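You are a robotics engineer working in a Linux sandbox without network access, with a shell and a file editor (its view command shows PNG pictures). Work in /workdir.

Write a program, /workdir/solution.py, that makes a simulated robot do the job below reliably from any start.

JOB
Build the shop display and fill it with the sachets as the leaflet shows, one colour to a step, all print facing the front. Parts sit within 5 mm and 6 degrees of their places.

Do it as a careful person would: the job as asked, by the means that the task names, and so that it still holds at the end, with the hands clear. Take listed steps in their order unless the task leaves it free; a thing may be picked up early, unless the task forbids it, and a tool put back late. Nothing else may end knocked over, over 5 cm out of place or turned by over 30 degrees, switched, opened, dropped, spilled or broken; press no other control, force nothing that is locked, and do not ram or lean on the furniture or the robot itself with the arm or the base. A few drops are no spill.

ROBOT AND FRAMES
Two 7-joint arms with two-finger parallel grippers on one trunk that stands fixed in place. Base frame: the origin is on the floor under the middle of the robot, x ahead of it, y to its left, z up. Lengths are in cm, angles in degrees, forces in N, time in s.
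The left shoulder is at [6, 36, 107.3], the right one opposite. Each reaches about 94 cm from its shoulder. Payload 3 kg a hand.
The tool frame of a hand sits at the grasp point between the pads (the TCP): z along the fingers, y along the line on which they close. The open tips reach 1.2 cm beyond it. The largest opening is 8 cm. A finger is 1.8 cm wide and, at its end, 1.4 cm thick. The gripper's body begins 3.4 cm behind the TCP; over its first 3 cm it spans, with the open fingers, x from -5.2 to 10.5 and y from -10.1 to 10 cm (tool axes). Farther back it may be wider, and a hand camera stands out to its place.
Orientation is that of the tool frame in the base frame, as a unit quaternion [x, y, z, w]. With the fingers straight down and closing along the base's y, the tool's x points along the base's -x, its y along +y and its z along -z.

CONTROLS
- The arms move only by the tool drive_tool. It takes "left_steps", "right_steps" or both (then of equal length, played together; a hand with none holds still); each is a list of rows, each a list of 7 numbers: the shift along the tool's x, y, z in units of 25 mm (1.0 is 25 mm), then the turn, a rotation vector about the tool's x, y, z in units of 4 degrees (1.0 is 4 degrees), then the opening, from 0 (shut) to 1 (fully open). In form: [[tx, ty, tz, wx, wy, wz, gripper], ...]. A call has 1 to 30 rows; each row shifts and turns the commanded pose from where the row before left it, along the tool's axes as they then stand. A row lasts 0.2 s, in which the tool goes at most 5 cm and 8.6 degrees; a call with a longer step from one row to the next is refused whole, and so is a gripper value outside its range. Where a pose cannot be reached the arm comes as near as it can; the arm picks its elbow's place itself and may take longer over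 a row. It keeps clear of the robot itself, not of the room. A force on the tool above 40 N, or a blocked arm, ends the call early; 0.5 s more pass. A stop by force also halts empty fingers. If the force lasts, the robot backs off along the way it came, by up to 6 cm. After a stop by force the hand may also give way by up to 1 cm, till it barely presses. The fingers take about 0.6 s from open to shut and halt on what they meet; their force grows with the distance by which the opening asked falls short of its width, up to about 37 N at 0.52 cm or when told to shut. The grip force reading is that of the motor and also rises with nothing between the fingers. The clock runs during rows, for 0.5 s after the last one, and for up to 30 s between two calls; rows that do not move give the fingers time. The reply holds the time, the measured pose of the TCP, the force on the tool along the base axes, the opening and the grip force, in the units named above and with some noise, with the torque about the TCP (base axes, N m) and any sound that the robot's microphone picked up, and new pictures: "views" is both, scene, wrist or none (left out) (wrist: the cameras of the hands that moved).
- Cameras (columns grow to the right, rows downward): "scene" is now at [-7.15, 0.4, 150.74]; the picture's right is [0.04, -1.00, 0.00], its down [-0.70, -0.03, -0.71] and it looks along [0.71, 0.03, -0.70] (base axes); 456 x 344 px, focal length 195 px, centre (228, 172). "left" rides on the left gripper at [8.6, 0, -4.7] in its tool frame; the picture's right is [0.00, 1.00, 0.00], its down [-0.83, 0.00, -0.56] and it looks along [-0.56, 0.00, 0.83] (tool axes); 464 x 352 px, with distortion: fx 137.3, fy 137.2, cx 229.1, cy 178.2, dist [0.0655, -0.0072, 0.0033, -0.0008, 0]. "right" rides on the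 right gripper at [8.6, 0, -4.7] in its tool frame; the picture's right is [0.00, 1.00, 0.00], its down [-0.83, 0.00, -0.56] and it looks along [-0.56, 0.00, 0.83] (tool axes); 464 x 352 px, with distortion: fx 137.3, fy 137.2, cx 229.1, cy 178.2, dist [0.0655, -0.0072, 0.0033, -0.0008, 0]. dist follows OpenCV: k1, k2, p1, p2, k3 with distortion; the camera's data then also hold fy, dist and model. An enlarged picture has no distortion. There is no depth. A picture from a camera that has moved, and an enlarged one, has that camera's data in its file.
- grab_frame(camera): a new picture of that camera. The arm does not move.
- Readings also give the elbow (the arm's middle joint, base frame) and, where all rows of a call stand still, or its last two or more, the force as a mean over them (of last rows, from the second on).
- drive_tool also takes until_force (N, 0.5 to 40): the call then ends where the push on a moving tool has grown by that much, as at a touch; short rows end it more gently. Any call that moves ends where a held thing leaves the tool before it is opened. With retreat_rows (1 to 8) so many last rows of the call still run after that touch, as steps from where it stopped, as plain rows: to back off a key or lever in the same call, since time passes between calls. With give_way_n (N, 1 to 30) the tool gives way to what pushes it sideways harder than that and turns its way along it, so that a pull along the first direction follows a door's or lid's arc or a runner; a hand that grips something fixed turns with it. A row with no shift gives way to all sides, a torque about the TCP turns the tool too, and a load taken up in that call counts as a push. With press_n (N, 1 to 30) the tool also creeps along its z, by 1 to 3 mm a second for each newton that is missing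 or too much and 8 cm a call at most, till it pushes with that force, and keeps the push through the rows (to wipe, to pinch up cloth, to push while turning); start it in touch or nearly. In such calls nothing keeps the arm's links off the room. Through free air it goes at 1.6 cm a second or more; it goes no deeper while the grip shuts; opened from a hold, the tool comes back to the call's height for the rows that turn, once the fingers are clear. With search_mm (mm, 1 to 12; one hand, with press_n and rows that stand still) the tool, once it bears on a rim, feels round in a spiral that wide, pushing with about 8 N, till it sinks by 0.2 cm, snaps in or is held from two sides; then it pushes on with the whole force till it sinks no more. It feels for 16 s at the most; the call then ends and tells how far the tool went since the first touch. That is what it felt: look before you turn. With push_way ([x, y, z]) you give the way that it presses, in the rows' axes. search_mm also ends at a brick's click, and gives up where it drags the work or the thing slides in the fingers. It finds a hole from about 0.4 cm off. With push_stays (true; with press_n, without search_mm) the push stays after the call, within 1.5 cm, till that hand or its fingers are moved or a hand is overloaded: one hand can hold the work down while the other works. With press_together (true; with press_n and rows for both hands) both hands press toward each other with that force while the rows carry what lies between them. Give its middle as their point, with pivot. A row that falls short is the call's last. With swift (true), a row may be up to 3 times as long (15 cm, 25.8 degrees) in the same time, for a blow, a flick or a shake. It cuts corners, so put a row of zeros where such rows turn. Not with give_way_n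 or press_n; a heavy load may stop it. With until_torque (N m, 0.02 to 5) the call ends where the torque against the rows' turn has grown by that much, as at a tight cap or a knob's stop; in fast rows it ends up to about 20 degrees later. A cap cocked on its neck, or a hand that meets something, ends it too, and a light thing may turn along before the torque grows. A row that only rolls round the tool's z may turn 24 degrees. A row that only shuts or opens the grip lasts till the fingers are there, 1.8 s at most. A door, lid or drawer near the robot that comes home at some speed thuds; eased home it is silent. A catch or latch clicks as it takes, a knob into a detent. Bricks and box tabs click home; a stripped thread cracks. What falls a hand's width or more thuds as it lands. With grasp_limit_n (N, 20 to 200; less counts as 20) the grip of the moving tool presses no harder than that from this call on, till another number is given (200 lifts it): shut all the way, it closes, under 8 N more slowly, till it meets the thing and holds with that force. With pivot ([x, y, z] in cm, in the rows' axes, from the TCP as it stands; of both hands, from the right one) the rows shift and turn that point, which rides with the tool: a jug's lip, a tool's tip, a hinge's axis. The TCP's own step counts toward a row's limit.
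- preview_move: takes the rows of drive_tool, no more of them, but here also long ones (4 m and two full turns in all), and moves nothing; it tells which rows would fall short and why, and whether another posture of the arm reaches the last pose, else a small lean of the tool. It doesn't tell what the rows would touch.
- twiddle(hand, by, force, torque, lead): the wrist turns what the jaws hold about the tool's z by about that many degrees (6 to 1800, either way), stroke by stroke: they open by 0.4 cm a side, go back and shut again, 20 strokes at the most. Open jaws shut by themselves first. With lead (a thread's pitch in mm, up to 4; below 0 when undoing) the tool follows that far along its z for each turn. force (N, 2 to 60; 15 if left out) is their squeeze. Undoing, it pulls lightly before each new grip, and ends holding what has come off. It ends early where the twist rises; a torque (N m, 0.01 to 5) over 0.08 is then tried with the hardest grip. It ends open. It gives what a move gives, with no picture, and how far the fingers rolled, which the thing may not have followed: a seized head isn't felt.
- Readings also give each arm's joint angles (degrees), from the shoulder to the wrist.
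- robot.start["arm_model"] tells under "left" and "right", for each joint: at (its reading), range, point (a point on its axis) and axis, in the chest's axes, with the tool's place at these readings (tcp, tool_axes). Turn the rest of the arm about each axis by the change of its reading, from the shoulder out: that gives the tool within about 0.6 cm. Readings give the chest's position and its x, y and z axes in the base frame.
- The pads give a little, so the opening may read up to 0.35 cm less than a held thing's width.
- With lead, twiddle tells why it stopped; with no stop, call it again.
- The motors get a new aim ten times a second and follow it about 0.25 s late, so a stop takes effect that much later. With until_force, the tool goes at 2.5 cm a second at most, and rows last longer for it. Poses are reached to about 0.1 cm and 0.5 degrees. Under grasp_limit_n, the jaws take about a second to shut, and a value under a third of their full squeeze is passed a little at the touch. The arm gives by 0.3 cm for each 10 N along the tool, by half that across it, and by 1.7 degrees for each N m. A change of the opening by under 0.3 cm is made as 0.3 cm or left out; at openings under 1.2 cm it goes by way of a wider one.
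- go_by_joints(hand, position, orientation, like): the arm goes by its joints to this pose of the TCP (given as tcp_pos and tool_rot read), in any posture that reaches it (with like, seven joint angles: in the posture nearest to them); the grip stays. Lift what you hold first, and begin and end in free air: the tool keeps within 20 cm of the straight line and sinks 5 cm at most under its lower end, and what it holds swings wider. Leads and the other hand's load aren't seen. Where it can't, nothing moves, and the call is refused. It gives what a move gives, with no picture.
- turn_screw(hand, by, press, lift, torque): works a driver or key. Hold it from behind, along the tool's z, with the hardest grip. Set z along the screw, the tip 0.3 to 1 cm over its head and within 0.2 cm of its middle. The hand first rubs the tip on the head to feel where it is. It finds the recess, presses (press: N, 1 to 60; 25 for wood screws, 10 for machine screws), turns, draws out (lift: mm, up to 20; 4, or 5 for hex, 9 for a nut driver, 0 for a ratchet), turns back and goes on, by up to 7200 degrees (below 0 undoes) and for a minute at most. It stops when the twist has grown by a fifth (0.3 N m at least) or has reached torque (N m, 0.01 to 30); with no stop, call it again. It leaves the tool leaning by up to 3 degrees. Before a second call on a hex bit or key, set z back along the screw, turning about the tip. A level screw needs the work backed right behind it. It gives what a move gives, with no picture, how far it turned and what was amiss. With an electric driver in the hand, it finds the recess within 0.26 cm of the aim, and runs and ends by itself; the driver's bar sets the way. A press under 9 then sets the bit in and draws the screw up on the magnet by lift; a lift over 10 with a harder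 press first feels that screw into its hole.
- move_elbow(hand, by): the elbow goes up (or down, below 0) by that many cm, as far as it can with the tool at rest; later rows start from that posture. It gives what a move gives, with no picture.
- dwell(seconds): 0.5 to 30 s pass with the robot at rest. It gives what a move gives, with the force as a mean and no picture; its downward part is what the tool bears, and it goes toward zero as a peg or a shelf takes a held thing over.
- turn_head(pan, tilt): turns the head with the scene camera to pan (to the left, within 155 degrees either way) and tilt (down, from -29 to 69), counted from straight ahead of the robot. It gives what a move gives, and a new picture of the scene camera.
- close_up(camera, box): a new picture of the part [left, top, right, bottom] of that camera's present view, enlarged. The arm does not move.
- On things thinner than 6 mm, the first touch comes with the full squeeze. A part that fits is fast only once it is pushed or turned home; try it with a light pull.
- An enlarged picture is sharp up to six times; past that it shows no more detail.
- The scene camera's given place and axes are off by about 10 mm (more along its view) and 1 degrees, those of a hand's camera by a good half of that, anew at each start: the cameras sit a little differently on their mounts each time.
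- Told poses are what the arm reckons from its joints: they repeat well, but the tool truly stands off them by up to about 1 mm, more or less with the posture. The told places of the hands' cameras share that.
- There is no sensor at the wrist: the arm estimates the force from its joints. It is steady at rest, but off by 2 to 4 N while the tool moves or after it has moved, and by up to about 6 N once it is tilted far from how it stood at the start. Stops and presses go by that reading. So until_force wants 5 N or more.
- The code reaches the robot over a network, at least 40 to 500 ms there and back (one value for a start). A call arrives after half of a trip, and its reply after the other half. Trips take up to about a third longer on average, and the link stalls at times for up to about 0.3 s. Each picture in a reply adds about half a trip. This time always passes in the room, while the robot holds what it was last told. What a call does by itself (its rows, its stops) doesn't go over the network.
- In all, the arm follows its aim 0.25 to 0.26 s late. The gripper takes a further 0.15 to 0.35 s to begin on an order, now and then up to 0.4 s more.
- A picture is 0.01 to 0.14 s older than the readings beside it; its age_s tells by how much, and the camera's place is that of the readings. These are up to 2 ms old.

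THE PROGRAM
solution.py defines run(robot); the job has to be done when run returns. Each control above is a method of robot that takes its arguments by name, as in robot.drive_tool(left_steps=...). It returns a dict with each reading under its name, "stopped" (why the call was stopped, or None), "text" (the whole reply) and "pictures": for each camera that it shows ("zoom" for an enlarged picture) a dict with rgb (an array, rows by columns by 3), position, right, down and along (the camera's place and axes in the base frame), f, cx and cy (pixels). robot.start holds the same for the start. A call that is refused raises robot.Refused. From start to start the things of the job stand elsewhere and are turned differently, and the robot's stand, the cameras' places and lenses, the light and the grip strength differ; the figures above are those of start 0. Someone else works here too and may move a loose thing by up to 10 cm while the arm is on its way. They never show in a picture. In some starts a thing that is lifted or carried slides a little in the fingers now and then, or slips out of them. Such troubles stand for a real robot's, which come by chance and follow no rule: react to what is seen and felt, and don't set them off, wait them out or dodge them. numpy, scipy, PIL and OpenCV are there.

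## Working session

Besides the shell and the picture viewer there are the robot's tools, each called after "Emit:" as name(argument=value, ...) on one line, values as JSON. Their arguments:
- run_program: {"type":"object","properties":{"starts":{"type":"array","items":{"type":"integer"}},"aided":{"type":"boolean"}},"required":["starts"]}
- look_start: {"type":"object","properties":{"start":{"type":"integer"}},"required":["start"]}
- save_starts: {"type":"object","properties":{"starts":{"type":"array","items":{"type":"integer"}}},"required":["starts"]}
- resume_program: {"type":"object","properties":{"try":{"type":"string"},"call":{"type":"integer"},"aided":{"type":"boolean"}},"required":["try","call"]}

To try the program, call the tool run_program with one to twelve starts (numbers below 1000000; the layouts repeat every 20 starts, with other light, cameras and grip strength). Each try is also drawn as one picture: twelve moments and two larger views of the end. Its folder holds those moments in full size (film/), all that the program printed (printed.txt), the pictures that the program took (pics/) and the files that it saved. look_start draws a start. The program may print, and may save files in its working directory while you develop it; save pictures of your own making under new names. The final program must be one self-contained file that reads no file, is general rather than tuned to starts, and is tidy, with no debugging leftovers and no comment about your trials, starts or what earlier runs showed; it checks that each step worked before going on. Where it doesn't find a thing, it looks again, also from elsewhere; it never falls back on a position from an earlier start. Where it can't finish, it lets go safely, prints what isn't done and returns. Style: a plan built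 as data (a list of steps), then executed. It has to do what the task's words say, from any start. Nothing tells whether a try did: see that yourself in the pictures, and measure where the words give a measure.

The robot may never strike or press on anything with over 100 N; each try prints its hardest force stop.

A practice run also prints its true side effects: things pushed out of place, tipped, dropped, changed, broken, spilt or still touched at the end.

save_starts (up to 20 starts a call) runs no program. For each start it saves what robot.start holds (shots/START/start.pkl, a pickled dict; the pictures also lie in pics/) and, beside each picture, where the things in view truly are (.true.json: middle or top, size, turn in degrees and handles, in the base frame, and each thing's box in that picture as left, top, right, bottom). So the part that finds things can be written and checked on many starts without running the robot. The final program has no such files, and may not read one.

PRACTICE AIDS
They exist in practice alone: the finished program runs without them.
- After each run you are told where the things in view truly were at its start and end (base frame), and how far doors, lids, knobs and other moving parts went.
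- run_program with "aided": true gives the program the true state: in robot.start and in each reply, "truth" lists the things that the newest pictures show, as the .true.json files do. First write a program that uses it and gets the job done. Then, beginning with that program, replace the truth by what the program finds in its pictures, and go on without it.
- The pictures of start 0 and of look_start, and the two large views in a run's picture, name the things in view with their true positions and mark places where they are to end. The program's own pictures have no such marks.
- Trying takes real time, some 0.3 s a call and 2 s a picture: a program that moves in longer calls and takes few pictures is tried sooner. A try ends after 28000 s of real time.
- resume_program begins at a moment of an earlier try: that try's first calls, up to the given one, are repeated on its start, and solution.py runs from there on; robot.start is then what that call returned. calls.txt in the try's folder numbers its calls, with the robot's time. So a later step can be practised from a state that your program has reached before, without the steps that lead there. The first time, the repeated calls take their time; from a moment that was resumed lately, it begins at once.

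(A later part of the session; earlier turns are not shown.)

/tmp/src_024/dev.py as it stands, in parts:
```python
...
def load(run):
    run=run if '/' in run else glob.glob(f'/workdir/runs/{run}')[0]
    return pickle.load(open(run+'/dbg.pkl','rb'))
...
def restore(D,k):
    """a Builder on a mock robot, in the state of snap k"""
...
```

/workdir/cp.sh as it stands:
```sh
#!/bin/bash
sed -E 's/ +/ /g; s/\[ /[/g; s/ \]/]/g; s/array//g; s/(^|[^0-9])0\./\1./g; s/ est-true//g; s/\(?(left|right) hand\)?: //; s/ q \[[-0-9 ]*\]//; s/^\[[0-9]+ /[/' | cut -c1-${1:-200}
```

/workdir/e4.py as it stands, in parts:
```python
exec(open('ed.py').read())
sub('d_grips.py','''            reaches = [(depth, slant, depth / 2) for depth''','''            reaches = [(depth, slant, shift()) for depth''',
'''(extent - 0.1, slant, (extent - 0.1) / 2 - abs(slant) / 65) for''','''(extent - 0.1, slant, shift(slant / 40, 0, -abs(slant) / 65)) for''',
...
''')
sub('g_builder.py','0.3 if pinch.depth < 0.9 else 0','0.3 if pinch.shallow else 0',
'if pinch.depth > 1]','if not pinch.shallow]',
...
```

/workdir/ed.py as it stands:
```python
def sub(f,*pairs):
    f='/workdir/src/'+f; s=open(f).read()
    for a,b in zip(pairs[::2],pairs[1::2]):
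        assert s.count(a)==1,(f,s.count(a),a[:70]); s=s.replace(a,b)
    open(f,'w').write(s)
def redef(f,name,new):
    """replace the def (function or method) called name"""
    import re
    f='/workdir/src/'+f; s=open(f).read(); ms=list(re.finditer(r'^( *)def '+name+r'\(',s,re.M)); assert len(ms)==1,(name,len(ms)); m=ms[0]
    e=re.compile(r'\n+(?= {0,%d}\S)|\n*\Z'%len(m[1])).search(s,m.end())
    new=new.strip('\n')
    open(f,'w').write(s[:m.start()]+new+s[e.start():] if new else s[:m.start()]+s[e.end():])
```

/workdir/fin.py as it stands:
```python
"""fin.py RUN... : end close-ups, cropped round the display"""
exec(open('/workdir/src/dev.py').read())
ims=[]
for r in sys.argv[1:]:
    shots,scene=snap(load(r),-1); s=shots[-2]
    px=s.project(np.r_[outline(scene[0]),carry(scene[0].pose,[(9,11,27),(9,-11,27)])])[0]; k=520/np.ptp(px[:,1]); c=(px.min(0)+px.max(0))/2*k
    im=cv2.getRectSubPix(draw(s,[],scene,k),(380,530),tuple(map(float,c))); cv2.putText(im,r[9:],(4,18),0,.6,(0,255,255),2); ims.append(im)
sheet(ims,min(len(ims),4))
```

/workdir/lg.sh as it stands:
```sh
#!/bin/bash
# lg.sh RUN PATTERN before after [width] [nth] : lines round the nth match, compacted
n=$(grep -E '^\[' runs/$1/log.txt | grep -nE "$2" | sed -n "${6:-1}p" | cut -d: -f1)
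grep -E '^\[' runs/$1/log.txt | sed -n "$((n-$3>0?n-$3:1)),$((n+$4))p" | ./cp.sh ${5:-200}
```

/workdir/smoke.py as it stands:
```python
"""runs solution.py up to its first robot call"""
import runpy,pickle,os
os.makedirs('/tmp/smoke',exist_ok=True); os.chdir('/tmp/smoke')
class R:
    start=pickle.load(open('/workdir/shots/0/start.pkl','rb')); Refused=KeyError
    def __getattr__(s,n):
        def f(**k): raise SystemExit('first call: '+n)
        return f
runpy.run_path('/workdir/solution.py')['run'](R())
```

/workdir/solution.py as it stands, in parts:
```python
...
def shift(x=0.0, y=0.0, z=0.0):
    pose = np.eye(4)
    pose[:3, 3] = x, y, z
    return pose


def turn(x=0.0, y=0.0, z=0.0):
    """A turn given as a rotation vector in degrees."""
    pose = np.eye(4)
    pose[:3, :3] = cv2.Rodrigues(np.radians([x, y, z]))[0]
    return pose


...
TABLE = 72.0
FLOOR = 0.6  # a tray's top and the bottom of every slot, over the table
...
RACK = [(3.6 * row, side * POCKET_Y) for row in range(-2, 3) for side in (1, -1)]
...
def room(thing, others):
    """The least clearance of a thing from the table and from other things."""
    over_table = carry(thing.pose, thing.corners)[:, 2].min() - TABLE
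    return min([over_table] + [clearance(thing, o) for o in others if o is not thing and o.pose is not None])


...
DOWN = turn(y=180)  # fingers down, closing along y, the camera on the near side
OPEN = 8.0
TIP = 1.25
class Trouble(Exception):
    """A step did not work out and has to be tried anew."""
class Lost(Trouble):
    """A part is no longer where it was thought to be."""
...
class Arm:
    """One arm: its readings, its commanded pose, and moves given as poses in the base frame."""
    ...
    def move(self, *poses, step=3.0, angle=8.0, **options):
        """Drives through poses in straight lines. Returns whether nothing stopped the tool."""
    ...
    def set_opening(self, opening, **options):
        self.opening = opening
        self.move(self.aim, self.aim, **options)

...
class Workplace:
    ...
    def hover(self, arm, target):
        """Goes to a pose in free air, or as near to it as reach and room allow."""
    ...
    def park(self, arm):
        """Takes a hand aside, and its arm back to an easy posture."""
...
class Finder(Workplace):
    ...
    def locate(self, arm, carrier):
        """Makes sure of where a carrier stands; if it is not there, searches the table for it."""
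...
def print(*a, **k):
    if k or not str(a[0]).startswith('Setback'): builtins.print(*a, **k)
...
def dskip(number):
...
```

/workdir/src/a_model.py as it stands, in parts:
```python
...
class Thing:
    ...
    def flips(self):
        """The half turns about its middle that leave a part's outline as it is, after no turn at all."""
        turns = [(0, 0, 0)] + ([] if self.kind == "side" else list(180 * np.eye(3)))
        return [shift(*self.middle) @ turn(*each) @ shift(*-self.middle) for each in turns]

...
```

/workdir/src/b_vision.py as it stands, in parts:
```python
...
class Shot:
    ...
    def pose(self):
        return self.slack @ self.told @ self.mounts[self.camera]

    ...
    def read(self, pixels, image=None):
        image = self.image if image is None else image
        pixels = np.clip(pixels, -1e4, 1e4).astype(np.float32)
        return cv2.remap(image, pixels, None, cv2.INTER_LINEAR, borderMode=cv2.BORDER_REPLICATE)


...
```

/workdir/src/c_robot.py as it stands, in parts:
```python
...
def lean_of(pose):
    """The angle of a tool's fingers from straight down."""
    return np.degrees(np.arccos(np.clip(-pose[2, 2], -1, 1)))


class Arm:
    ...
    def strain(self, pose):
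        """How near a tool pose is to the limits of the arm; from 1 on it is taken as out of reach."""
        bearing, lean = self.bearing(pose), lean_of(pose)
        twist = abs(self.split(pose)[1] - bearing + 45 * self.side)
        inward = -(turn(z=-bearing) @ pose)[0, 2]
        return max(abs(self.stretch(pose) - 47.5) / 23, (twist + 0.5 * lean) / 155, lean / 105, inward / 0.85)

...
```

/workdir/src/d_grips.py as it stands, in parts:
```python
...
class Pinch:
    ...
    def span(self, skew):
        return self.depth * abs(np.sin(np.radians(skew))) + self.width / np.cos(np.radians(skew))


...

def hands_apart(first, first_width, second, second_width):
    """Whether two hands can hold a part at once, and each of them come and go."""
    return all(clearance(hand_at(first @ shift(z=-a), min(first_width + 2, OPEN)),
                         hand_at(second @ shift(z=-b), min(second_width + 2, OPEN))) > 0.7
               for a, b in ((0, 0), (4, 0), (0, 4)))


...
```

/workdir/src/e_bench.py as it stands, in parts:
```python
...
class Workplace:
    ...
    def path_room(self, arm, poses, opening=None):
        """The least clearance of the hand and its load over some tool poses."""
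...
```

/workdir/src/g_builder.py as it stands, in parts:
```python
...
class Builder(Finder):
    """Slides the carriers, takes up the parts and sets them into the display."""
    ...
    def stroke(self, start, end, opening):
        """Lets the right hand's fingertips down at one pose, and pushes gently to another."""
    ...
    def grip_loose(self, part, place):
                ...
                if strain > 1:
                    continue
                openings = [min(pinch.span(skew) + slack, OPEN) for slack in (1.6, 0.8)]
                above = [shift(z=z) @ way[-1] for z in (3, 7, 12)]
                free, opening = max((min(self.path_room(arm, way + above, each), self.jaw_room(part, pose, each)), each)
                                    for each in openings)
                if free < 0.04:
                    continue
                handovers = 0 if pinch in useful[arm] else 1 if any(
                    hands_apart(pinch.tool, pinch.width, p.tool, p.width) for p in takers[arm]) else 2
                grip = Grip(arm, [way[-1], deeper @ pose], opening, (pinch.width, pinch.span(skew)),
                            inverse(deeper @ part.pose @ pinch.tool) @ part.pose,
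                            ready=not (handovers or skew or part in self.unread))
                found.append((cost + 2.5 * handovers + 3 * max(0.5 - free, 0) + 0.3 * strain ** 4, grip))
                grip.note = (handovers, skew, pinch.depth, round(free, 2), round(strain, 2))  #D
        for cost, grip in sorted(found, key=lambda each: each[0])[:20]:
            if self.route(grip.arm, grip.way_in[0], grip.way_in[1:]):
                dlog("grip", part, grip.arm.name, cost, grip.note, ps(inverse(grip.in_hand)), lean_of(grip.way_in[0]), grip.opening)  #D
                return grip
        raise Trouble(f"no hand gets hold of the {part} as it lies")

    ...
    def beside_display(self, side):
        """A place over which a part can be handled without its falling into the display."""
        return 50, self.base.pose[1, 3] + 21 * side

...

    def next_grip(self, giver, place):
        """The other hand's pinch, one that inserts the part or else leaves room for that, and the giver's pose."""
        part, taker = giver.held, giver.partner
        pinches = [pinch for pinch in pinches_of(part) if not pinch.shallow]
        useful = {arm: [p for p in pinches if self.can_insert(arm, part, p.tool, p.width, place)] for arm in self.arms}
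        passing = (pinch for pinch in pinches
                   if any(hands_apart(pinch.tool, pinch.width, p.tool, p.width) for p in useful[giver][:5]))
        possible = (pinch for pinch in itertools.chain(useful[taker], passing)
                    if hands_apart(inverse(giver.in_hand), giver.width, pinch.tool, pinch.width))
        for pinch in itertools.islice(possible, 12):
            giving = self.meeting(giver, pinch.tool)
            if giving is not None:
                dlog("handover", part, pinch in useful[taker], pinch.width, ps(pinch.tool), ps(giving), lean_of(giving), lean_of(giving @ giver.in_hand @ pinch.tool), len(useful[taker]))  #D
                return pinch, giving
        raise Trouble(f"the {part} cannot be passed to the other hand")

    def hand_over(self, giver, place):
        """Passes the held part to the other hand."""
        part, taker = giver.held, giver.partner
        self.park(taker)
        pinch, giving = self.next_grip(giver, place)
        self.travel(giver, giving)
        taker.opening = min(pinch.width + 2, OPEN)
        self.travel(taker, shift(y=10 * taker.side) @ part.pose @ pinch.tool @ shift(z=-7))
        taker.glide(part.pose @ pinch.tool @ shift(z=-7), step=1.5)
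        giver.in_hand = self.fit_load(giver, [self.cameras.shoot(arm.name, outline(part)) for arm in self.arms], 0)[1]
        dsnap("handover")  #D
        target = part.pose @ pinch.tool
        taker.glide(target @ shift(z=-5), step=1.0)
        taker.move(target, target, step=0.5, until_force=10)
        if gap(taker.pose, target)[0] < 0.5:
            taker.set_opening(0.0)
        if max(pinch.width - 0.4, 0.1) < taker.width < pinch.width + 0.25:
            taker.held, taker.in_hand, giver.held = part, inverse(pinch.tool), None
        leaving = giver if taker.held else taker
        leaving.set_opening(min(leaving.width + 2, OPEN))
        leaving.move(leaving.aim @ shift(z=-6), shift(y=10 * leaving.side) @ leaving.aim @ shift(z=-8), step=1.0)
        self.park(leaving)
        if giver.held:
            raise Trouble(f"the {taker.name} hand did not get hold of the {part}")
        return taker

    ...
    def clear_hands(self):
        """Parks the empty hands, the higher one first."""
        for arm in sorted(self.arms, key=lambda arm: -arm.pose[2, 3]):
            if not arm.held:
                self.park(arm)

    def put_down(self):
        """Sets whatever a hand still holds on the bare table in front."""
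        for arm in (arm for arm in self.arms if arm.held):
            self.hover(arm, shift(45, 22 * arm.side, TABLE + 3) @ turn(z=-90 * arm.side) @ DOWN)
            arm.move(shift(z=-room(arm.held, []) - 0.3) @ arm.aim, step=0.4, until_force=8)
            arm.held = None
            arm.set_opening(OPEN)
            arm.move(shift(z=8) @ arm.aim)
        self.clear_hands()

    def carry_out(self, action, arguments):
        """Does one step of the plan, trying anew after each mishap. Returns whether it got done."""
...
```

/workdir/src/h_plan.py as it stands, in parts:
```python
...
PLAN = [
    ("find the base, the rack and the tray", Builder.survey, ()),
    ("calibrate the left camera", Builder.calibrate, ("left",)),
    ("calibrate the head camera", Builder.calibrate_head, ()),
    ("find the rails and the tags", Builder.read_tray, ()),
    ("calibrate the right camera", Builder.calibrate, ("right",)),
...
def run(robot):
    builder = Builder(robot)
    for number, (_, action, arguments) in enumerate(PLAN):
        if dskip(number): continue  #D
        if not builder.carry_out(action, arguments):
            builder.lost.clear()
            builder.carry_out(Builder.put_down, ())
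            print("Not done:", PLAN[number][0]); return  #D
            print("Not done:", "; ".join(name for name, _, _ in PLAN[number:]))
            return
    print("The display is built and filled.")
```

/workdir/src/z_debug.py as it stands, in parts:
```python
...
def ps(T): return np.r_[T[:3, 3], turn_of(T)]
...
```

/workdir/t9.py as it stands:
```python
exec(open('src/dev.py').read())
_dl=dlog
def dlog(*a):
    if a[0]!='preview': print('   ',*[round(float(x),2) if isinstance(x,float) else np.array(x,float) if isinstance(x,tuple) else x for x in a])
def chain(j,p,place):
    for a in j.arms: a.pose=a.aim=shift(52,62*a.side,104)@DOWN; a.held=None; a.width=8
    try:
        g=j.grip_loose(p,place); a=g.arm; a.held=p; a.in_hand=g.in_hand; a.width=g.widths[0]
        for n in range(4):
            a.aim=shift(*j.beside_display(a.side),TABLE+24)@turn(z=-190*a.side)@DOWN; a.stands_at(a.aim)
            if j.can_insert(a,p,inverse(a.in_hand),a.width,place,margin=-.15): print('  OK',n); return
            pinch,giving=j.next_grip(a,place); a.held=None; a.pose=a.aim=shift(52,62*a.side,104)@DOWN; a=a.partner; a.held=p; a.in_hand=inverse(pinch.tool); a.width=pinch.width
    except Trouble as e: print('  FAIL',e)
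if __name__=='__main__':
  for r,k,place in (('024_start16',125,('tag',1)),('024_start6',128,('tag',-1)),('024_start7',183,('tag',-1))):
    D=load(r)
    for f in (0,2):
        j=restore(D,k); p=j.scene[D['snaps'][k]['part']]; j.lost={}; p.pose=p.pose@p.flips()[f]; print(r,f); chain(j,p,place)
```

```bash
cd /workdir; cat > t10.py <<'E'
__name__='x'; exec(open('t9.py').read())
D=load('024_start16'); k=125
j=restore(D,k); p=j.scene[D['snaps'][k]['part']]; j.lost={}; p.pose=p.pose@p.flips()[2]
_r=j.route
def route(a,t,then=()):
    r=_r(a,t,then); print(a.name,ps(t),round(lean_of(t)),round(a.strain(t),2),round(j.path_room(a,[t]),1),bool(r)); return r
j.route=route
print(ps(j.base.pose)); chain(j,p,('tag',1))
E
OMP_NUM_THREADS=1 python3 t10.py | ./cp.sh | head -20
```

```text
[63.55 -1.76 72. . . -1.9]
left [44.19 -.8 77.93 -176.15 -7.56 -25.38] 16 .57 3.4 True
 grip black tag left 5.62 [1. . .3 .08 .58] [1.11 . 1.87 147.45 . -103.24] 16.49 7.8
 FAIL the black tag cannot be passed to the other hand
```

```bash
cd /workdir; cat > e5.py <<'E'
exec(open('ed.py').read())
sub('d_grips.py','def hands_apart(first, first_width, second, second_width):','def hands_apart(first, first_width, second, second_width, margin=0.8):',
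'OPEN))) > 0.7','OPEN))) > margin')
sub('g_builder.py',
'''                handovers = 0 if pinch in useful[arm] else 1 if any(
                    hands_apart(pinch.tool, pinch.width, p.tool, p.width) for p in takers[arm]) else 2
''','''                tool = inverse(part.pose) @ deeper @ part.pose @ pinch.tool
                handovers = 0 if pinch in useful[arm] else 1 if any(
                    hands_apart(tool, pinch.width, p.tool, p.width) for p in takers[arm]) else 2
''',
'''pinch.span(skew)),
                            inverse(deeper @ part.pose @ pinch.tool) @ part.pose,
''','''pinch.span(skew)), inverse(tool),
''',
'giver.width, pinch.tool, pinch.width))','giver.width, pinch.tool, pinch.width, margin=0.4))',
'''        raise Trouble(f"the {part} cannot be passed to the other hand")
''','''        return None, None
''',
'''        pinch, giving = self.next_grip(giver, place)
''','''        pinch, giving = self.next_grip(giver, place)
        if not pinch:
            self.lay_down(giver)
            raise Lost(part, "cannot be passed to the other hand")
''',
'''"""Passes the held part to the other hand."""''','''"""Passes the held part to the other hand; where that cannot be done, lays it down to be taken anew."""''',
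'''    def next_grip(self''','''    def lay_down(self, arm):
        """Sets the held part on the bare table in front, and lets go of it."""
        self.hover(arm, shift(-4) @ shift(*self.beside_display(arm.side), TABLE + 3) @ turn(z=-90 * arm.side) @ DOWN)
        arm.move(shift(z=-room(arm.held, []) - 0.3) @ arm.aim, step=0.4, until_force=8)
        arm.held = None
        arm.set_opening(OPEN)
        arm.move(shift(z=8) @ arm.aim)

    def next_grip(self''')
redef('g_builder.py','put_down','''
    def give_up(self):
        for arm in self.arms:
            if arm.held:
                self.lay_down(arm)
        self.clear_hands()
''')
sub('h_plan.py','Builder.put_down','Builder.give_up')
sub('old/x2.py','Builder.put_down','Builder.give_up')
E
python3 e5.py; sed -i 's/pinch,giving=j.next_grip(a,place); a.held=None/pinch,giving=j.next_grip(a,place)\n            if not pinch: print("  NOPASS"); return\n            a.held=None/' t9.py;  OMP_NUM_THREADS=1 python3 t9.py | ./cp.sh
cat > src/old/x3.py <<'E'

# practice harness: a short display, sachets tipped against each other in the rack, and tags let go of in mid-carry
_X = dict(left={}, rng=None, place=None, armed=False)
_glide, _pick = Arm.glide, Builder.pick
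def _x_pick(self, part, place):
    r = _pick(self, part, place); _X['armed'] = part.kind == 'tag' and part.pose[2, 2] > 0.95 and _X['left'].get(place, 0) > 0; return r
Builder.pick = _x_pick
def _x_glide(self, *poses, step=3.0):
    if self.held and _X['armed']:
        _X['armed'] = False; _X['left'][_X['place']] -= 1
        path = self.path(list(poses), step); k = int(_X['rng'].integers(2, min(len(path), 26) + 1))
        rows = self.rows(path[:k] + [path[k - 1]] * 2)
        for r in rows[-4:]: r[-1] = min(1, (self.width + 0.8) / 8)
        for r in rows[-5:-2]: r[4] += float(np.clip(-r[4] + _X['rng'].choice([-1.2, 1.2]), -1.2, 1.2)) * (abs(r[5]) < 1.4)
        self.read(self.robot.drive_tool(**{self.name + '_steps': rows})); self.aim = self.pose
        part, self.held = self.held, None
        dlog('DROP', part, k, len(path), part.centre)
        self.set_opening(min(8, self.width + 0.3))
        raise Lost(part, "was let go")
    return _glide(self, *poses, step=step)
Arm.glide = _x_glide
TRIES = 8
import builtins
def print(*a, **k):
    if k or not str(a[0]).startswith('Setback'): builtins.print(*a, **k)
def _muddle(b):
    b.park(b.left); b.locate(b.right, b.rack)
    for row, way in ((0, 1), (1, -1), (2, 1), (3, -1)):
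        middle = b.rack.pose @ shift(RACK[2 * row][0], 0, FLOOR); c = turn(y=-25 if way > 0 else 0) @ DOWN @ shift(0.9 * way, 0, -TIP)
        try: b.stroke(*(middle @ shift(way * x, 0, 9.9) @ c for x in (-1.2, 1.0)), OPEN)
        except Trouble as e: dlog('muddle', e)
def run(robot):
    b = Builder(robot); rng = _X['rng'] = np.random.default_rng(int(robot.start['pictures']['scene']['rgb'].sum()) + 1)
    _X['left'] = {('tag', 1): 2, ('tag', -1): 2}
    for number, (name, action, arguments) in enumerate(PLAN):
        if action is Builder.straighten or any(w in name for w in ('rail 3', 'rail 4', 'rail 5', 'yellow', 'blue', 'orange', 'header', 'rack back')) or dskip(number): continue
        if name == 'set in rail 1': _muddle(b)
        _X['place'] = arguments[0] if action is Builder.install else None
        if not b.carry_out(action, arguments):
            dlog('FAILED', name); builtins.print('FAILED', name)
            if not _X['place'] or _X['place'][0] in ('side', 'rail'): return
            gone = [a.held for a in b.arms if a.held] + list(b.lost) + [p for p in b.parts if p not in b.seats and p.kind == _X['place'][0]]
            b.lost.clear(); b.carry_out(Builder.give_up, ())
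            b.parts = [p for p in b.parts if p not in gone]
E
python3 build.py dev src/old/x3.py; python3 smoke.py | tail -1; python3 -m pyflakes solution.py 2>&1 | head
```

```text
024_start16 0
 grip black tag right 5.4 [1. . .3 .16 .62] [-1.11 . 1.03 -. 70. -.] 16.49 7.8
 handover black tag True 7.0 [-.27 . 4.5 . 160. .] [48.72 18. 93.83 -58.71 116.8 -21.47] 50.85 58.0 9
 OK 1
024_start16 2
 grip black tag right 7.87 [2. . .3 .08 .54] [.85 -. 3.4 . -90. -.] 3.74 7.8
 handover black tag False .4 [. . .75 -. -. -90.] [50.43 18.55 92.87 -102.39 61.59 70.22] 72.49 18.38 9
 handover black tag True 7.0 [-.09 . 3.43 . 160. .] [50.94 20.18 94.18 25.72 -97.99 42.23] 81.95 92.86 9
 OK 2
024_start6 0
 grip white tag left 6.61 [2. . .3 .5 .16] [-.85 -. 3.4 . 90. -.] 11.15 8.0
 handover white tag False 7.0 [.2 . .13 . -20. .] [51.25 33.6 93.3 46.72 -126.65 91.8] 70.21 67.02 10
 handover white tag True 7.0 [-.09 . 3.43 . 160. .] [49.77 31.06 98.33 -86.12 35.17 38.21] 89.28 90.72 10
 OK 2
024_start6 2
 grip white tag left 4.11 [1. . .3 .5 .16] [.85 . .8 -. -90. -.] 11.15 8.0
 handover white tag True 7.0 [-.2 . 4.07 . 160. .] [51.25 33.6 93.3 46.72 -126.65 91.8] 70.21 67.02 10
 OK 1
024_start7 0
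 grip white tag left 2.07 [. . .3 .42 .61] [-1.11 -. 3.17 -147.45 . -103.24] 11.87 8.0
 OK 0
024_start7 2
 grip white tag right 4.44 [1. . .3 .49 .65] [.85 -. .8 . -90. .] 31.86 8.0
 handover white tag True 7.0 [-.2 . 4.07 . 160. .] [51.56 12.96 93.73 -24.78 -147.95 -66.31] 50.15 82.7 17
 OK 1
2049 lines
python3.13: No module named pyflakes
```

```bash
cd /workdir; python3 smoke.py 2>&1 | tail -4; grep -n 'self.other\|put_down' solution.py
```

```text
)
                ^^^^^^^^^^^^^^^^^^^^^^^^^^^^^^^^^^
SystemExit: first call: preview_move
```

Emit:
run_program(starts=[1,3,5,16], aided=true)

```text
start 1: the program ran to its end; ended at 1682 s after 940 calls; force stops 0; side effects: none; picture: runs/025_start1/film.png
truly, at the start (base frame, cm): display base middle [70.9, 3.0, 73.0], turned -87.0 degrees; stepped side middle [66.3, -35.3, 79.0], turned -90.0 degrees; stepped side middle [66.3, -39.7, 79.0], turned -90.0 degrees; pocket rail middle [73.7, 41.2, 74.0], turned -2.0 degrees; pocket rail middle [73.5, 36.2, 74.0], turned -2.0 degrees; pocket rail middle [73.3, 31.2, 74.0], turned -2.0 degrees; pocket rail middle [73.2, 26.2, 74.0], turned -2.0 degrees; pocket rail middle [73.0, 21.2, 74.0], turned -2.0 degrees; moringa sachet middle [68.3, -26.4, 77.8], turned -90.0 degrees; moringa sachet middle [61.1, -17.0, 77.8], turned -90.0 degrees; roselle sachet middle [71.9, -26.4, 77.8], turned -90.0 degrees; roselle sachet middle [64.7, -17.0, 77.8], turned -90.0 degrees; lemongrass sachet middle [57.5, -17.0, 77.8], turned -90.0 degrees; lemongrass sachet middle [64.7, -26.4, 77.8], turned -90.0 degrees; blue pea sachet middle [61.1, -26.4, 77.8], turned -90.0 degrees; blue pea sachet middle [71.9, -17.0, 77.8], turned -90.0 degrees
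truly, at the end (base frame, cm): display base middle [60.7, 2.4, 73.0], turned -87.0 degrees; stepped side middle [61.7, 12.3, 79.0], turned -87.0 degrees; stepped side middle [62.8, -7.4, 79.0], turned -87.0 degrees; pocket rail middle [73.7, 41.2, 74.0], turned -2.0 degrees; pocket rail middle [73.5, 36.2, 74.0], turned -2.0 degrees; pocket rail middle [73.3, 31.2, 74.0], turned -2.0 degrees; pocket rail middle [57.9, 2.1, 77.6], turned -87.0 degrees; pocket rail middle [54.9, 2.1, 76.0], turned -87.0 degrees; moringa sachet middle [71.4, -26.7, 77.8], turned -93.0 degrees; moringa sachet middle [64.7, -17.1, 77.8], turned -93.0 degrees; roselle sachet middle [58.5, -2.6, 82.0], turned -87.0 degrees; roselle sachet middle [57.2, 6.9, 82.0], turned -87.0 degrees; lemongrass sachet middle [62.0, -16.9, 77.8], turned -93.0 degrees; lemongrass sachet middle [68.7, -26.6, 77.8], turned -93.0 degrees; blue pea sachet middle [64.2, -26.3, 77.8], turned -93.0 degrees; blue pea sachet middle [75.5, -17.5, 77.8], turned -93.0 degrees
FAILED set in the left green sachet
FAILED set in the right green sachet

start 3: the program ran to its end; ended at 1679 s after 861 calls; force stops 0; side effects: none; picture: runs/025_start3/film.png
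truly, at the start (base frame, cm): display base middle [72.8, 3.4, 73.0], turned -89.0 degrees; stepped side middle [65.8, -35.1, 79.0], turned -93.0 degrees; stepped side middle [65.6, -39.5, 79.0], turned -93.0 degrees; pocket rail middle [73.3, 41.0, 74.0], turned 0.0 degrees; pocket rail middle [73.3, 36.0, 74.0], turned 0.0 degrees; pocket rail middle [73.3, 31.0, 74.0], turned 0.0 degrees; pocket rail middle [73.3, 26.0, 74.0], turned 0.0 degrees; pocket rail middle [73.3, 21.0, 74.0], turned 0.0 degrees; moringa sachet middle [68.2, -26.3, 77.8], turned -93.0 degrees; moringa sachet middle [61.4, -16.6, 77.8], turned -93.0 degrees; roselle sachet middle [71.8, -26.4, 77.8], turned -93.0 degrees; roselle sachet middle [65.0, -16.7, 77.8], turned -93.0 degrees; lemongrass sachet middle [57.8, -16.4, 77.8], turned -93.0 degrees; lemongrass sachet middle [64.6, -26.1, 77.8], turned -93.0 degrees; blue pea sachet middle [61.0, -25.9, 77.8], turned -93.0 degrees; blue pea sachet middle [72.2, -17.0, 77.8], turned -93.0 degrees
truly, at the end (base frame, cm): display base middle [59.9, 2.5, 73.0], turned -89.0 degrees; stepped side middle [61.2, 12.4, 79.0], turned -89.0 degrees; stepped side middle [61.5, -7.3, 79.0], turned -89.0 degrees; pocket rail middle [73.3, 41.0, 74.0], turned 0.0 degrees; pocket rail middle [73.3, 36.0, 74.0], turned 0.0 degrees; pocket rail middle [73.3, 31.0, 74.0], turned 0.0 degrees; pocket rail middle [57.0, 2.6, 77.6], turned -89.0 degrees; pocket rail middle [54.0, 2.4, 76.0], turned -89.0 degrees; moringa sachet middle [75.1, -27.8, 77.8], turned -99.0 degrees; moringa sachet middle [69.4, -17.5, 77.8], turned -99.0 degrees; roselle sachet middle [57.4, -2.0, 82.0], turned -89.0 degrees; roselle sachet middle [57.3, 7.4, 82.0], turned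 -89.0 degrees; lemongrass sachet middle [66.8, -17.0, 77.8], turned -99.0 degrees; lemongrass sachet middle [72.5, -27.4, 77.8], turned -99.0 degrees; blue pea sachet middle [68.0, -26.7, 77.8], turned -99.0 degrees; blue pea sachet middle [80.1, -19.1, 77.8], turned -99.0 degrees
FAILED set in the left green sachet
FAILED set in the right green sachet

start 5: the program ran to its end; ended at 1723 s after 866 calls; force stops 0; side effects: none; picture: runs/025_start5/film.png
truly, at the start (base frame, cm): display base middle [65.3, 7.8, 73.0], turned -91.0 degrees; stepped side middle [61.9, -31.1, 79.0], turned -87.0 degrees; stepped side middle [62.1, -35.5, 79.0], turned -87.0 degrees; pocket rail middle [68.9, 46.0, 74.0], turned -3.0 degrees; pocket rail middle [68.7, 41.0, 74.0], turned -3.0 degrees; pocket rail middle [68.4, 36.0, 74.0], turned -3.0 degrees; pocket rail middle [68.2, 31.0, 74.0], turned -3.0 degrees; pocket rail middle [68.0, 24.4, 74.0], turned 175.0 degrees; moringa sachet middle [63.4, -22.1, 77.8], turned -87.0 degrees; moringa sachet middle [55.7, -13.2, 77.8], turned -87.0 degrees; roselle sachet middle [67.0, -21.9, 77.8], turned -87.0 degrees; roselle sachet middle [59.3, -13.0, 77.8], turned -87.0 degrees; lemongrass sachet middle [52.1, -13.4, 77.8], turned -87.0 degrees; lemongrass sachet middle [59.8, -22.3, 77.8], turned -87.0 degrees; blue pea sachet middle [56.2, -22.6, 77.8], turned -87.0 degrees; blue pea sachet middle [66.4, -12.6, 77.8], turned -87.0 degrees
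truly, at the end (base frame, cm): display base middle [56.7, 6.7, 73.0], turned -91.0 degrees; stepped side middle [58.4, 16.5, 79.0], turned -91.0 degrees; stepped side middle [58.1, -3.1, 79.0], turned -91.0 degrees; pocket rail middle [68.9, 46.0, 74.0], turned -3.0 degrees; pocket rail middle [68.7, 41.0, 74.0], turned -3.0 degrees; pocket rail middle [68.4, 36.0, 74.0], turned -3.0 degrees; pocket rail middle [54.0, 6.7, 77.6], turned -91.0 degrees; pocket rail middle [50.9, 6.9, 76.0], turned 89.0 degrees; moringa sachet middle [70.9, -23.4, 77.8], turned -94.0 degrees; moringa sachet middle [64.4, -13.6, 77.8], turned -94.0 degrees; roselle sachet middle [53.7, 2.1, 82.0], turned -91.0 degrees; roselle sachet middle [53.8, 11.5, 82.0], turned -91.0 degrees; lemongrass sachet middle [61.7, -13.4, 77.8], turned -94.0 degrees; lemongrass sachet middle [68.2, -23.2, 77.8], turned -94.0 degrees; blue pea sachet middle [63.7, -22.9, 77.8], turned -94.0 degrees; blue pea sachet middle [75.2, -14.4, 77.8], turned -94.0 degrees
FAILED set in the left green sachet
FAILED set in the right green sachet

start 16: the program ran to its end; ended at 1379 s after 739 calls; force stops 0; side effects: none; picture: runs/025_start16/film.png
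truly, at the start (base frame, cm): display base middle [80.3, -1.5, 73.0], turned -92.0 degrees; stepped side middle [76.3, -40.3, 79.0], turned -90.0 degrees; stepped side middle [76.3, -44.7, 79.0], turned -90.0 degrees; pocket rail middle [81.7, 36.4, 74.0], turned 0.0 degrees; pocket rail middle [81.7, 31.4, 74.0], turned 0.0 degrees; pocket rail middle [81.6, 26.4, 74.0], turned 0.0 degrees; pocket rail middle [81.6, 21.4, 74.0], turned 0.0 degrees; pocket rail middle [81.6, 16.4, 74.0], turned 0.0 degrees; moringa sachet middle [78.3, -31.4, 77.8], turned -90.0 degrees; moringa sachet middle [71.1, -22.0, 77.8], turned -90.0 degrees; roselle sachet middle [81.9, -31.4, 77.8], turned -90.0 degrees; roselle sachet middle [74.7, -22.0, 77.8], turned -90.0 degrees; lemongrass sachet middle [67.5, -22.0, 77.8], turned -90.0 degrees; lemongrass sachet middle [74.7, -31.4, 77.8], turned -90.0 degrees; blue pea sachet middle [71.1, -31.4, 77.8], turned -90.0 degrees; blue pea sachet middle [81.9, -22.0, 77.8], turned -90.0 degrees
truly, at the end (base frame, cm): display base middle [63.5, -1.8, 73.0], turned -92.0 degrees; stepped side middle [65.4, 8.0, 79.0], turned -92.0 degrees; stepped side middle [64.7, -11.6, 79.0], turned -92.0 degrees; pocket rail middle [81.7, 36.4, 74.0], turned 0.0 degrees; pocket rail middle [81.7, 31.4, 74.0], turned 0.0 degrees; pocket rail middle [81.6, 26.4, 74.0], turned 0.0 degrees; pocket rail middle [60.7, -1.7, 77.6], turned 88.0 degrees; pocket rail middle [57.7, -1.6, 76.0], turned 88.0 degrees; moringa sachet middle [81.1, -31.3, 77.8], turned -90.0 degrees; moringa sachet middle [57.6, 3.2, 80.4], turned -92.0 degrees; roselle sachet middle [60.7, -6.3, 82.0], turned -92.0 degrees; roselle sachet middle [60.5, 3.1, 82.0], turned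 -92.0 degrees; lemongrass sachet middle [71.3, -22.0, 77.8], turned -90.0 degrees; lemongrass sachet middle [78.4, -31.4, 77.8], turned -90.0 degrees; blue pea sachet middle [73.9, -31.3, 77.8], turned -90.0 degrees; blue pea sachet middle [84.8, -22.0, 77.8], turned -90.0 degrees
FAILED set in the right green sachet
```

```bash
cd /workdir; for r in runs/025_start*; do echo $r; grep -E 'TROUBLE|FAILED|DROP|muddle|CRASH|grip .* tag|handover|placed.*tag' $r/log.txt | sed 's/np.float64//g; s/0\.30000000000000004/.3/' | ./cp.sh 130; done
```

```text
runs/025_start1
[c214 s37] TROUBLE the green sachet was not caught by the fingers
[c242 s41] TROUBLE the green sachet was not caught by the fingers
[c268 s45] TROUBLE the green sachet was not caught by the fingers
[c293 s49] TROUBLE the green sachet was not caught by the fingers
[c318 s53] TROUBLE the green sachet was not caught by the fingers
[c343 s57] TROUBLE the green sachet was not caught by the fingers
[c369 s61] TROUBLE the green sachet was not caught by the fingers
[c397 s65] TROUBLE the green sachet was not caught by the fingers
[c397 s66] FAILED set in the left green sachet
[c423 s70] TROUBLE the green sachet was not caught by the fingers
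[c449 s74] TROUBLE the green sachet was not caught by the fingers
[c475 s78] TROUBLE the green sachet was not caught by the fingers
[c503 s82] TROUBLE the green sachet was not caught by the fingers
[c529 s86] TROUBLE the green sachet was not caught by the fingers
[c555 s90] TROUBLE the green sachet was not caught by the fingers
[c581 s94] TROUBLE the green sachet was not caught by the fingers
[c607 s98] TROUBLE the green sachet was not caught by the fingers
[c607 s99] FAILED set in the right green sachet
[c637 s104] TROUBLE the red sachet was not caught by the fingers
[c697 s114] DROP black tag 5 15 [56.61 21.95 83.74]
[c698 s114] TROUBLE the black tag was let go
[c726 s116] grip black tag left 5.22 (1, 0, .3, .22, .38) [1.11 . .57 -147.45 -. 103.24] 2.96 7.8
[c753 s119] handover black tag False 7.0 [. . .1 . . .] [49.6 24.92 93.48 -108.37 -128.06 50.11] 33.61 57.29 17
[c769 s120] handover black tag True 7.0 [. . 3.45 . 180. .] [50.07 21.7 94.02 -86.12 35.17 38.21] 89.28 90.72 17
[c798 s123] placed ('tag', 1) .98 42.62 [.06 . -.01 . .36 -.12] 
[c809 s125] DROP white tag 22 23 [50.55 -3.17 79.64]
[c810 s125] TROUBLE the white tag was let go
[c840 s127] grip white tag right .02 (0, 0, 2.0, .5, .52) [. . 3.45 . -180. -.] 1.12 8.0
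[c851 s128] DROP white tag 5 15 [49.76 -3.44 90.06]
[c852 s128] TROUBLE the white tag was let go
[c878 s130] grip white tag right 4.43 (1, 0, .3, .4, .58) [.85 -. .8 -127.28 -. 127.28] 3.13 7.8
[c904 s133] handover white tag True 7.0 [. . 3.45 . 180. .] [50.05 21.85 93.44 -108.27 105.49 64.04] 48.43 44.55 14
[c933 s136] placed ('tag', -1) 1.0 46.21 [-.01 -.01 -. . 1.23 .28] 
runs/025_start16
[c237 s42] TROUBLE the green sachet was not caught by the fingers
[c262 s46] TROUBLE the green sachet was not caught by the fingers
[c288 s50] TROUBLE the green sachet was not caught by the fingers
[c314 s54] TROUBLE the green sachet was not caught by the fingers
[c340 s58] TROUBLE the green sachet was not caught by the fingers
[c366 s62] TROUBLE the green sachet was not caught by the fingers
[c392 s66] TROUBLE the green sachet was not caught by the fingers
[c418 s70] TROUBLE the green sachet was not caught by the fingers
[c418 s71] FAILED set in the right green sachet
[c486 s82] DROP black tag 15 18 [49.84 3.54 77.87]
[c487 s82] TROUBLE the black tag was let go
[c516 s84] grip black tag left 5.47 (1, 0, .3, .04, .53) [.85 -. .8 127.28 -. -127.28] 1.54 7.8
[c539 s87] handover black tag False .4 [. . .75 -. -. -90.] [50.05 20.56 93.46 113.62 107.5 -75.05] 51.65 55.14 9
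[c558 s88] handover black tag True 7.0 [-.09 . 3.43 . 160. .] [48.96 18.5 94.31 -106.9 28.96 -52.45] 75.15 86.34 9
[c589 s91] placed ('tag', 1) .85 26.94 [.06 -.04 -. . -.04 .02] 
[c600 s93] DROP white tag 18 27 [49.01 7.95 77.94]
[c601 s93] TROUBLE the white tag was let go
[c627 s95] grip white tag left 5.22 (1, 0, .3, .12, .31) [-.85 -. .8 . 90. -.] .33 7.8
[c650 s98] handover white tag True 7.0 [. . 3.45 180. . .] [50.07 20.57 93.48 113.62 107.5 -75.05] 51.65 46.41 17
[c668 s99] TROUBLE the left hand finds no way
[c683 s102] handover white tag False .4 [. . .75 -. -. -90.] [49.8 17.73 97.75 -34.3 99.55 106.72] 94.58 90.42 17
[c700 s103] handover white tag True 7.0 [. . 3.45 . 180. .] [49.28 20.4 98.08 81.48 45.49 5.12] 86.73 93.27 17
[c732 s106] placed ('tag', -1) .99 44.95 [-. -.02 -. .01 .15 -.08] 
runs/025_start3
[c215 s37] TROUBLE the green sachet was not caught by the fingers
[c242 s41] TROUBLE the green sachet was not caught by the fingers
[c268 s45] TROUBLE the green sachet was not caught by the fingers
[c294 s49] TROUBLE the green sachet was not caught by the fingers
[c320 s53] TROUBLE the green sachet was not caught by the fingers
[c346 s57] TROUBLE the green sachet was not caught by the fingers
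[c372 s61] TROUBLE the green sachet was not caught by the fingers
[c398 s65] TROUBLE the green sachet was not caught by the fingers
[c398 s66] FAILED set in the left green sachet
[c424 s70] TROUBLE the green sachet was not caught by the fingers
[c451 s74] TROUBLE the green sachet was not caught by the fingers
[c477 s78] TROUBLE the green sachet was not caught by the fingers
[c503 s82] TROUBLE the green sachet was not caught by the fingers
[c529 s86] TROUBLE the green sachet was not caught by the fingers
[c555 s90] TROUBLE the green sachet was not caught by the fingers
[c581 s94] TROUBLE the green sachet was not caught by the fingers
[c608 s98] TROUBLE the green sachet was not caught by the fingers
[c608 s99] FAILED set in the right green sachet
[c676 s110] DROP black tag 11 14 [50.06 7.4 83.7]
[c677 s110] TROUBLE the black tag was let go
[c705 s112] grip black tag left 3.98 (1, 0, 2.0, .3, .48) [.22 -. .87 -. -60. -.] .91 8.0
[c732 s115] handover black tag True 7.0 [. . 4.1 . 180. .] [51.15 24.54 93.26 36.08 -112.25 72.29] 74.36 60.81 14
[c750 s116] TROUBLE the left hand finds no way
[c779 s121] placed ('tag', 1) .84 31.76 [.05 .08 . -.01 1.56 .11] 
[c790 s123] DROP white tag 20 21 [49.22 -2.73 80.1]
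[c791 s123] TROUBLE the white tag was let go
[c818 s125] grip white tag right 3.0 (0, 0, .3, .23, .7) [-1.11 . 3.17 147.45 . 103.24] 35.99 8.0
[c853 s130] placed ('tag', -1) 1.0 35.6 [.14 .05 -. -. .06 .03] 
runs/025_start5
[c218 s38] TROUBLE the green sachet was not caught by the fingers
[c243 s42] TROUBLE the green sachet was not caught by the fingers
[c269 s46] TROUBLE the green sachet was not caught by the fingers
[c295 s50] TROUBLE the green sachet was not caught by the fingers
[c321 s54] TROUBLE the green sachet was not caught by the fingers
[c347 s58] TROUBLE the green sachet was not caught by the fingers
[c373 s62] TROUBLE the green sachet was not caught by the fingers
[c399 s66] TROUBLE the green sachet was not caught by the fingers
[c399 s67] FAILED set in the left green sachet
[c426 s71] TROUBLE the green sachet was not caught by the fingers
[c452 s75] TROUBLE the green sachet was not caught by the fingers
[c478 s79] TROUBLE the green sachet was not caught by the fingers
[c505 s83] TROUBLE the green sachet was not caught by the fingers
[c531 s87] TROUBLE the green sachet was not caught by the fingers
[c557 s91] TROUBLE the green sachet was not caught by the fingers
[c584 s95] TROUBLE the green sachet was not caught by the fingers
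[c610 s99] TROUBLE the green sachet was not caught by the fingers
[c610 s100] FAILED set in the right green sachet
[c677 s111] DROP black tag 5 13 [51.04 24.85 82.24]
[c678 s111] TROUBLE the black tag was let go
[c704 s113] grip black tag left 5.33 (1, 0, .3, .06, .61) [.85 -. 2.1 -69.28 -69.28 69.28] 8.21 5.0
[c754 s116] handover black tag False .4 [. -3.4 1. -69.28 69.28 69.28] [50.01 29.41 93.31 87.97 120.39 -44.09] 40.86 52.44 17
[c770 s117] handover black tag True 7.0 [. . 4.1 . 180. .] [49.72 25.38 93.86 -87.53 109.61 57.5] 52.47 40.92 17
[c799 s120] placed ('tag', 1) .94 38.62 [.07 .01 -.01 -. -.32 -.13] 
[c810 s122] DROP white tag 6 21 [51.76 32.67 82.45]
[c811 s122] TROUBLE the white tag was let go
[c837 s124] grip white tag left 2.06 (0, 0, .3, .5, .94) [-1.11 . 3.17 -147.45 -. -103.24] 16.09 8.0
[c859 s127] placed ('tag', -1) 1.0 23.35 [.11 -.05 -. . -.09 .07] 
```

```bash
cd /workdir; ./lg.sh 025_start5 'not caught' 32 0 210 | grep -v preview; echo; grep -E 'follow rack' runs/025_start5/log.txt | ./cp.sh 70 | cut -d' ' -f2,5-11 | head -30 | tr '\n' '|'
```

```text
[c198 s35] mv l [42.51 25.02 98.43] err [-.05 -.05 -.08] .4 F [1.2 -.8 1.8] w 7.99
[c200 s35] mv r [55.34 -13.19 87.09] err [. .01 -.09] .4 F [-.7 . .8] w 1.9
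[c201 s35] follow rack [.69, .69, .71] [.05 .02 . . . -.08] 
[c201 s35] leans yellow sachet [(-11, -2), (-4, 8), (2, 6), (4, 6), (-6, 3), (-11, 0), (-13, -1), (-15, -3), (-11, -6), (-11, -6)] <sachet [-.06 .04 -.02] yaw -87.0 tilt 6>
[c201 s35] leans orange sachet [(-7, -3), (4, 8), (9, 6), (-1, 3), (-1, 3), (-2, 2), (-11, -2), (-11, -4), (-11, -6), (-12, -8)] <sachet [-2.75 -.05 -.02] yaw -87.0 tilt 6>
[c201 s35] leans blue sachet [(-1, -3), (-15, 8), (-5, 5), (-4, 4), (-1, 0), (-1, 0), (-1, -1), (9, -6), (9, -6), (9, -6)] <sachet [-.08 .1 -.01] yaw -87.0 tilt 6>
[c201 s35] leans red sachet [(-5, 0), (39, 7), (39, 7), (39, 6), (-9, 1), (-9, 0), (-11, 0), (-26, -4), (-25, -4), (-30, -8)] <sachet [-.06 .05 -.02] yaw -87.0 tilt 6>
[c201 s35] leans yellow sachet [(3, 1), (24, 7), (24, 7), (24, 6), (0, 4), (-3, 1), (-1, 1), (-11, -4), (-18, -7), (-17, -8)] <sachet [-.06 .06 -.02] yaw -87.0 tilt 6>
[c201 s35] look green sachet True .78 12.71 <sachet [-.14 .03 -.] yaw -87.0 tilt 6>
[c201 s36] sachet grip -.21 2.0 2.3 2.0
[c203 s36] mv r [55.86 -13.14 87.12] err [-.04 .05 -.04] .4 F [-.3 .9 -1.2] w 1.9
[c204 s36] mv r [55.86 -13.14 84.12] err [.03 -.02 -.02] .5 F [.9 .7 -1.6] w 1.9
[c205 s36] mv r [55.63 -13.11 84.1] err [.01 -.01 .] .5 F [.5 -.9 -.4] w 1.9
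[c206 s36] mv r [55.86 -13.14 87.12] err [.02 -.01 -.05] .5 F [-.4 -.7 -1.3] w 1.9
[c208 s36] mv r [54.3 -13.23 87.01] err [.01 -.01 -.03] .4 F [.1 .7 -.7] w 1.9
[c209 s36] follow rack [.88] [-.05 .02 . . . -.07] 
[c209 s36] leans yellow sachet [(7, 6), (14, 7), (9, 6), (2, 5), (4, 4), (-13, 0), (-12, -1), (-14, -4), (-16, -6), (-17, -8)] <sachet [-.13 .05 -.01] yaw -87.0 tilt 6>
[c209 s36] leans orange sachet [(14, 8), (11, 8), (9, 7), (5, 5), (-7, 3), (-7, 0), (-7, 0), (-10, -4), (-11, -6), (-11, -8)] <sachet [-2.68 -.02 -.03] yaw -87.0 tilt 6>
[c209 s36] look green sachet True .82 11.88 <sachet [-.13 .05 .] yaw -87.0 tilt 6>
[c209 s37] sachet grip -.25 2.0 2.3 2.0
[c210 s37] mv r [54.36 -13.2 87.02] err [-.04 -.04 -.03] .4 F [-.1 .8 -.5] w 2.31
[c211 s37] mv r [55.5 -13.1 82.59] err [-.12 .04 -.] .4 F [-3.7 -.5 -.3] w 2.35
[c212 s37] mv r [55.5 -13.1 82.59] err [.01 .02 .17] .3 F [-2.8 -2. 4.4] w .82
[c213 s37] mv r [55.5 -13.1 82.59] err [-. .03 .19] .2 F [-.9 .7 -.5] w 2.31
[c214 s37] mv r [54.36 -13.2 87.02] err [-.09 -.01 -.02] .5 F [. -1.3 -1.2] w 2.31
[c215 s37] mv r [54.36 -13.2 92.02] err [-.03 -.01 -.04] .5 F [-.4 -.7 -1.4] w 2.31
[c217 s37] mv r [53.9 -22.76 99.64] err [-.01 .02 -.02] .4 F [-.5 .7 -.3] w 7.99
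[c218 s37] follow rack [.92] [.51 -.09 . . . -.24] 
[c218 s38] TROUBLE the green sachet was not caught by the fingers

s11] [.85] [.01 .02 . . . .1]|s12] [.88] [.01 -.04 . . . .07]|s18] [.68, .68, .68] [.01 .06 . .|s22] [.76] [.03 -.03 . . . -.04]|s26] [.87] [-.07 -.01 . . . -.05]|s35] [.69, .69, .71] [.05 .02 . .|s36] [.88] [-.05 .02 . . . -.07]|s37] [.92] [.51 -.09 . . . -.24]|s39] [.87] [.02 .01 . . . -.08]|s40] [.88] [. -.01 . . . -.03]|s41] [.89] [.02 .02 . . . .03]|s43] [.89] [-.03 -.02 . . . .04]|s44] [.89] [-. .03 . . . -.08]|s45] [.85] [.53 -.09 . . . -.38]|s47] [.88] [.02 .01 . . . .02]|s48] [.89] [-.01 . . . . -.06]|s49] [.87] [.61 -.12 . . . -.32]|s51] [.89] [-.01 -.02 . . . -.1]|s52] [.89] [.01 .01 . . . -.03]|s53] [.86] [.61 -.06 . . . -.48]|s55] [.9] [. -.01 . . . -.09]|s56] [.89] [-.02 -.02 . . . -.05]|s57] [.83] [.66 -.06 . . . -.6]|s59] [.88] [.02 .02 . . . -.06]|s60] [.87] [-.01 -.01 . . . -.05]|s61] [.9] [.58 -.05 . . . -.38]|s63] [.89] [-.02 .02 . . . -.11]|s64] [.89] [-.01 .02 . . . -.04]|s65] [.84] [.63 -.05 . . . -.41]|s68] [.88] [.03 -.02 . . . -.11]|
```

```bash
cd /workdir; for r in runs/025_start*; do echo $r; grep -E 'inspect|search' $r/log.txt | ./cp.sh 120; done; ./lg.sh 025_start16 'finds no way' 8 0 330;  OMP_NUM_THREADS=1 python3 fin.py 025_start1 025_start3 025_start5 025_start16
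```

```text
runs/025_start1
[c725 s115] search black tag 124.97 .91 [52.9 23.35 72.01 105.93 -1.43 143.3] 
[c739 s117] inspect black tag [35.04 35.04 44.15 40.24] .89 [.79 . .73 -141.71 . 110.98] 
[c745 s118] inspect black tag [63.98 63.98 72.97 66.38] .88 [1. . .9 -146.1 . 105.14] 
[c839 s126] search white tag 197.91 1.0 [50.34 -3.5 74.05 -1.03 .44 1.81] 
[c877 s129] search white tag 154.44 1.0 [47.36 -3.69 74.1 121.56 -5.14 128.39] 
[c893 s131] inspect white tag [22.5 22.5 15.34 8.95] .96 [1.06 -. .52 -124.46 . 130.04] 
[c899 s132] inspect white tag [29.64 29.64 17.45 10.87] .66 [1.39 -. .65 130.44 . -124.03] 
runs/025_start16
[c515 s83] search black tag 141.74 1.0 [45.88 6.59 72.24 -128.04 .26 -125.13] 
[c529 s85] inspect black tag [24.82 24.82 29.02 21.78] .77 [1.09 . .63 129.5 . -125.02] 
[c535 s86] inspect black tag [52.82 52.82 63.3 55.91] .92 [.66 . .79 120.91 -. -133.34] 
[c626 s94] search white tag 140.8 1.0 [47.65 12.77 72.24 20.78 88.52 -20.45] 
[c640 s96] inspect white tag [38.28 15.36 20.74 20.74] .9 [-1.09 . .56 . 90.65 .] 
[c646 s97] inspect white tag [74.26 36.02 31.72 31.72] .76 [-1.26 . .92 . 95.29 .] 
[c675 s100] inspect white tag [12.79 12.79 11.65 10.76] .8 [.11 -. 3.52 -179.98 -. 2.71] 
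[c679 s101] inspect white tag [17.26 17.26 9.02 8.42] .66 [.83 -. 3.77 179.58 . -12.26] 
runs/025_start3
[c704 s111] search black tag 119.34 .9 [47.79 11.33 74.19 -2.25 -120.88 -1.13] 
[c718 s113] inspect black tag [16.63 16.63 13.83 14.04] .76 [.39 -. .81 -. -62.52 .] 
[c724 s114] inspect black tag [37.09 37.09 30.42 29.55] .75 [.25 -. .73 -. -55.43 -.] 
[c760 s117] inspect black tag [40.18 24.61 27.68 27.68] .92 [.23 -. 4.66 . -179.49 -.] 
[c764 s118] inspect black tag [74.62 41.7 49.62 49.62] .83 [.03 -. 4.63 -. 177.21 -.] 
[c817 s124] search white tag 175.5 .99 [50.36 -1.93 74.12 -.16 34.01 1.32] 
runs/025_start5
[c703 s112] search black tag 124.92 .91 [50.63 24.44 72.82 9.74 -97.85 9.68] 
[c718 s114] inspect black tag [23.23 23.23 35.73 30.68] .88 [1.12 -.04 2.1 -68.34 -70.73 70.73] 
[c722 s115] inspect black tag [53.31 53.31 64.75 57.93] .96 [1.16 -.01 2.1 -68.64 -70.28 70.28] 
[c836 s123] search white tag 207.76 1.0 [49.53 35.06 72.12 .82 53.93 -3.24] 
[c662 s99] mv l [54.04 35.43 98.45] err [-.04 -.04 .05] .2 F [.2 -.4 .4] w 7.98
[c663 s99] preview {'every row is in reach': ''}
[c664 s99] mv l [52. 62. 104.] err [-.07 -.09 .15] .2 F [-.8 -.6 .5] w 7.98
[c665 s99] unwound left [-46.7 -1.5 17.1 125.2 .3 56.2 -29.6]
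[c665 s99] watch 52 38
[c666 s99] preview {'left hand would fall short': 'row 4, 5 (row 4: the arm would meet the other arm; short by 1.5 cm and 2.0 degrees; no clear posture reaches the last pose from here)'}
[c667 s99] preview {'left hand would fall short': 'row 6, 7 (row 6: the arm would meet the other arm; short by 1.5 cm and .0 degrees; no clear posture reaches the last pose from here)'}
[c668 s99] preview {'left hand would fall short': 'row 6, 7 (row 6: the arm would meet the other arm; short by 2.1 cm and .0 degrees; no clear posture reaches the last pose from here)'}
[c668 s99] TROUBLE the left hand finds no way
```

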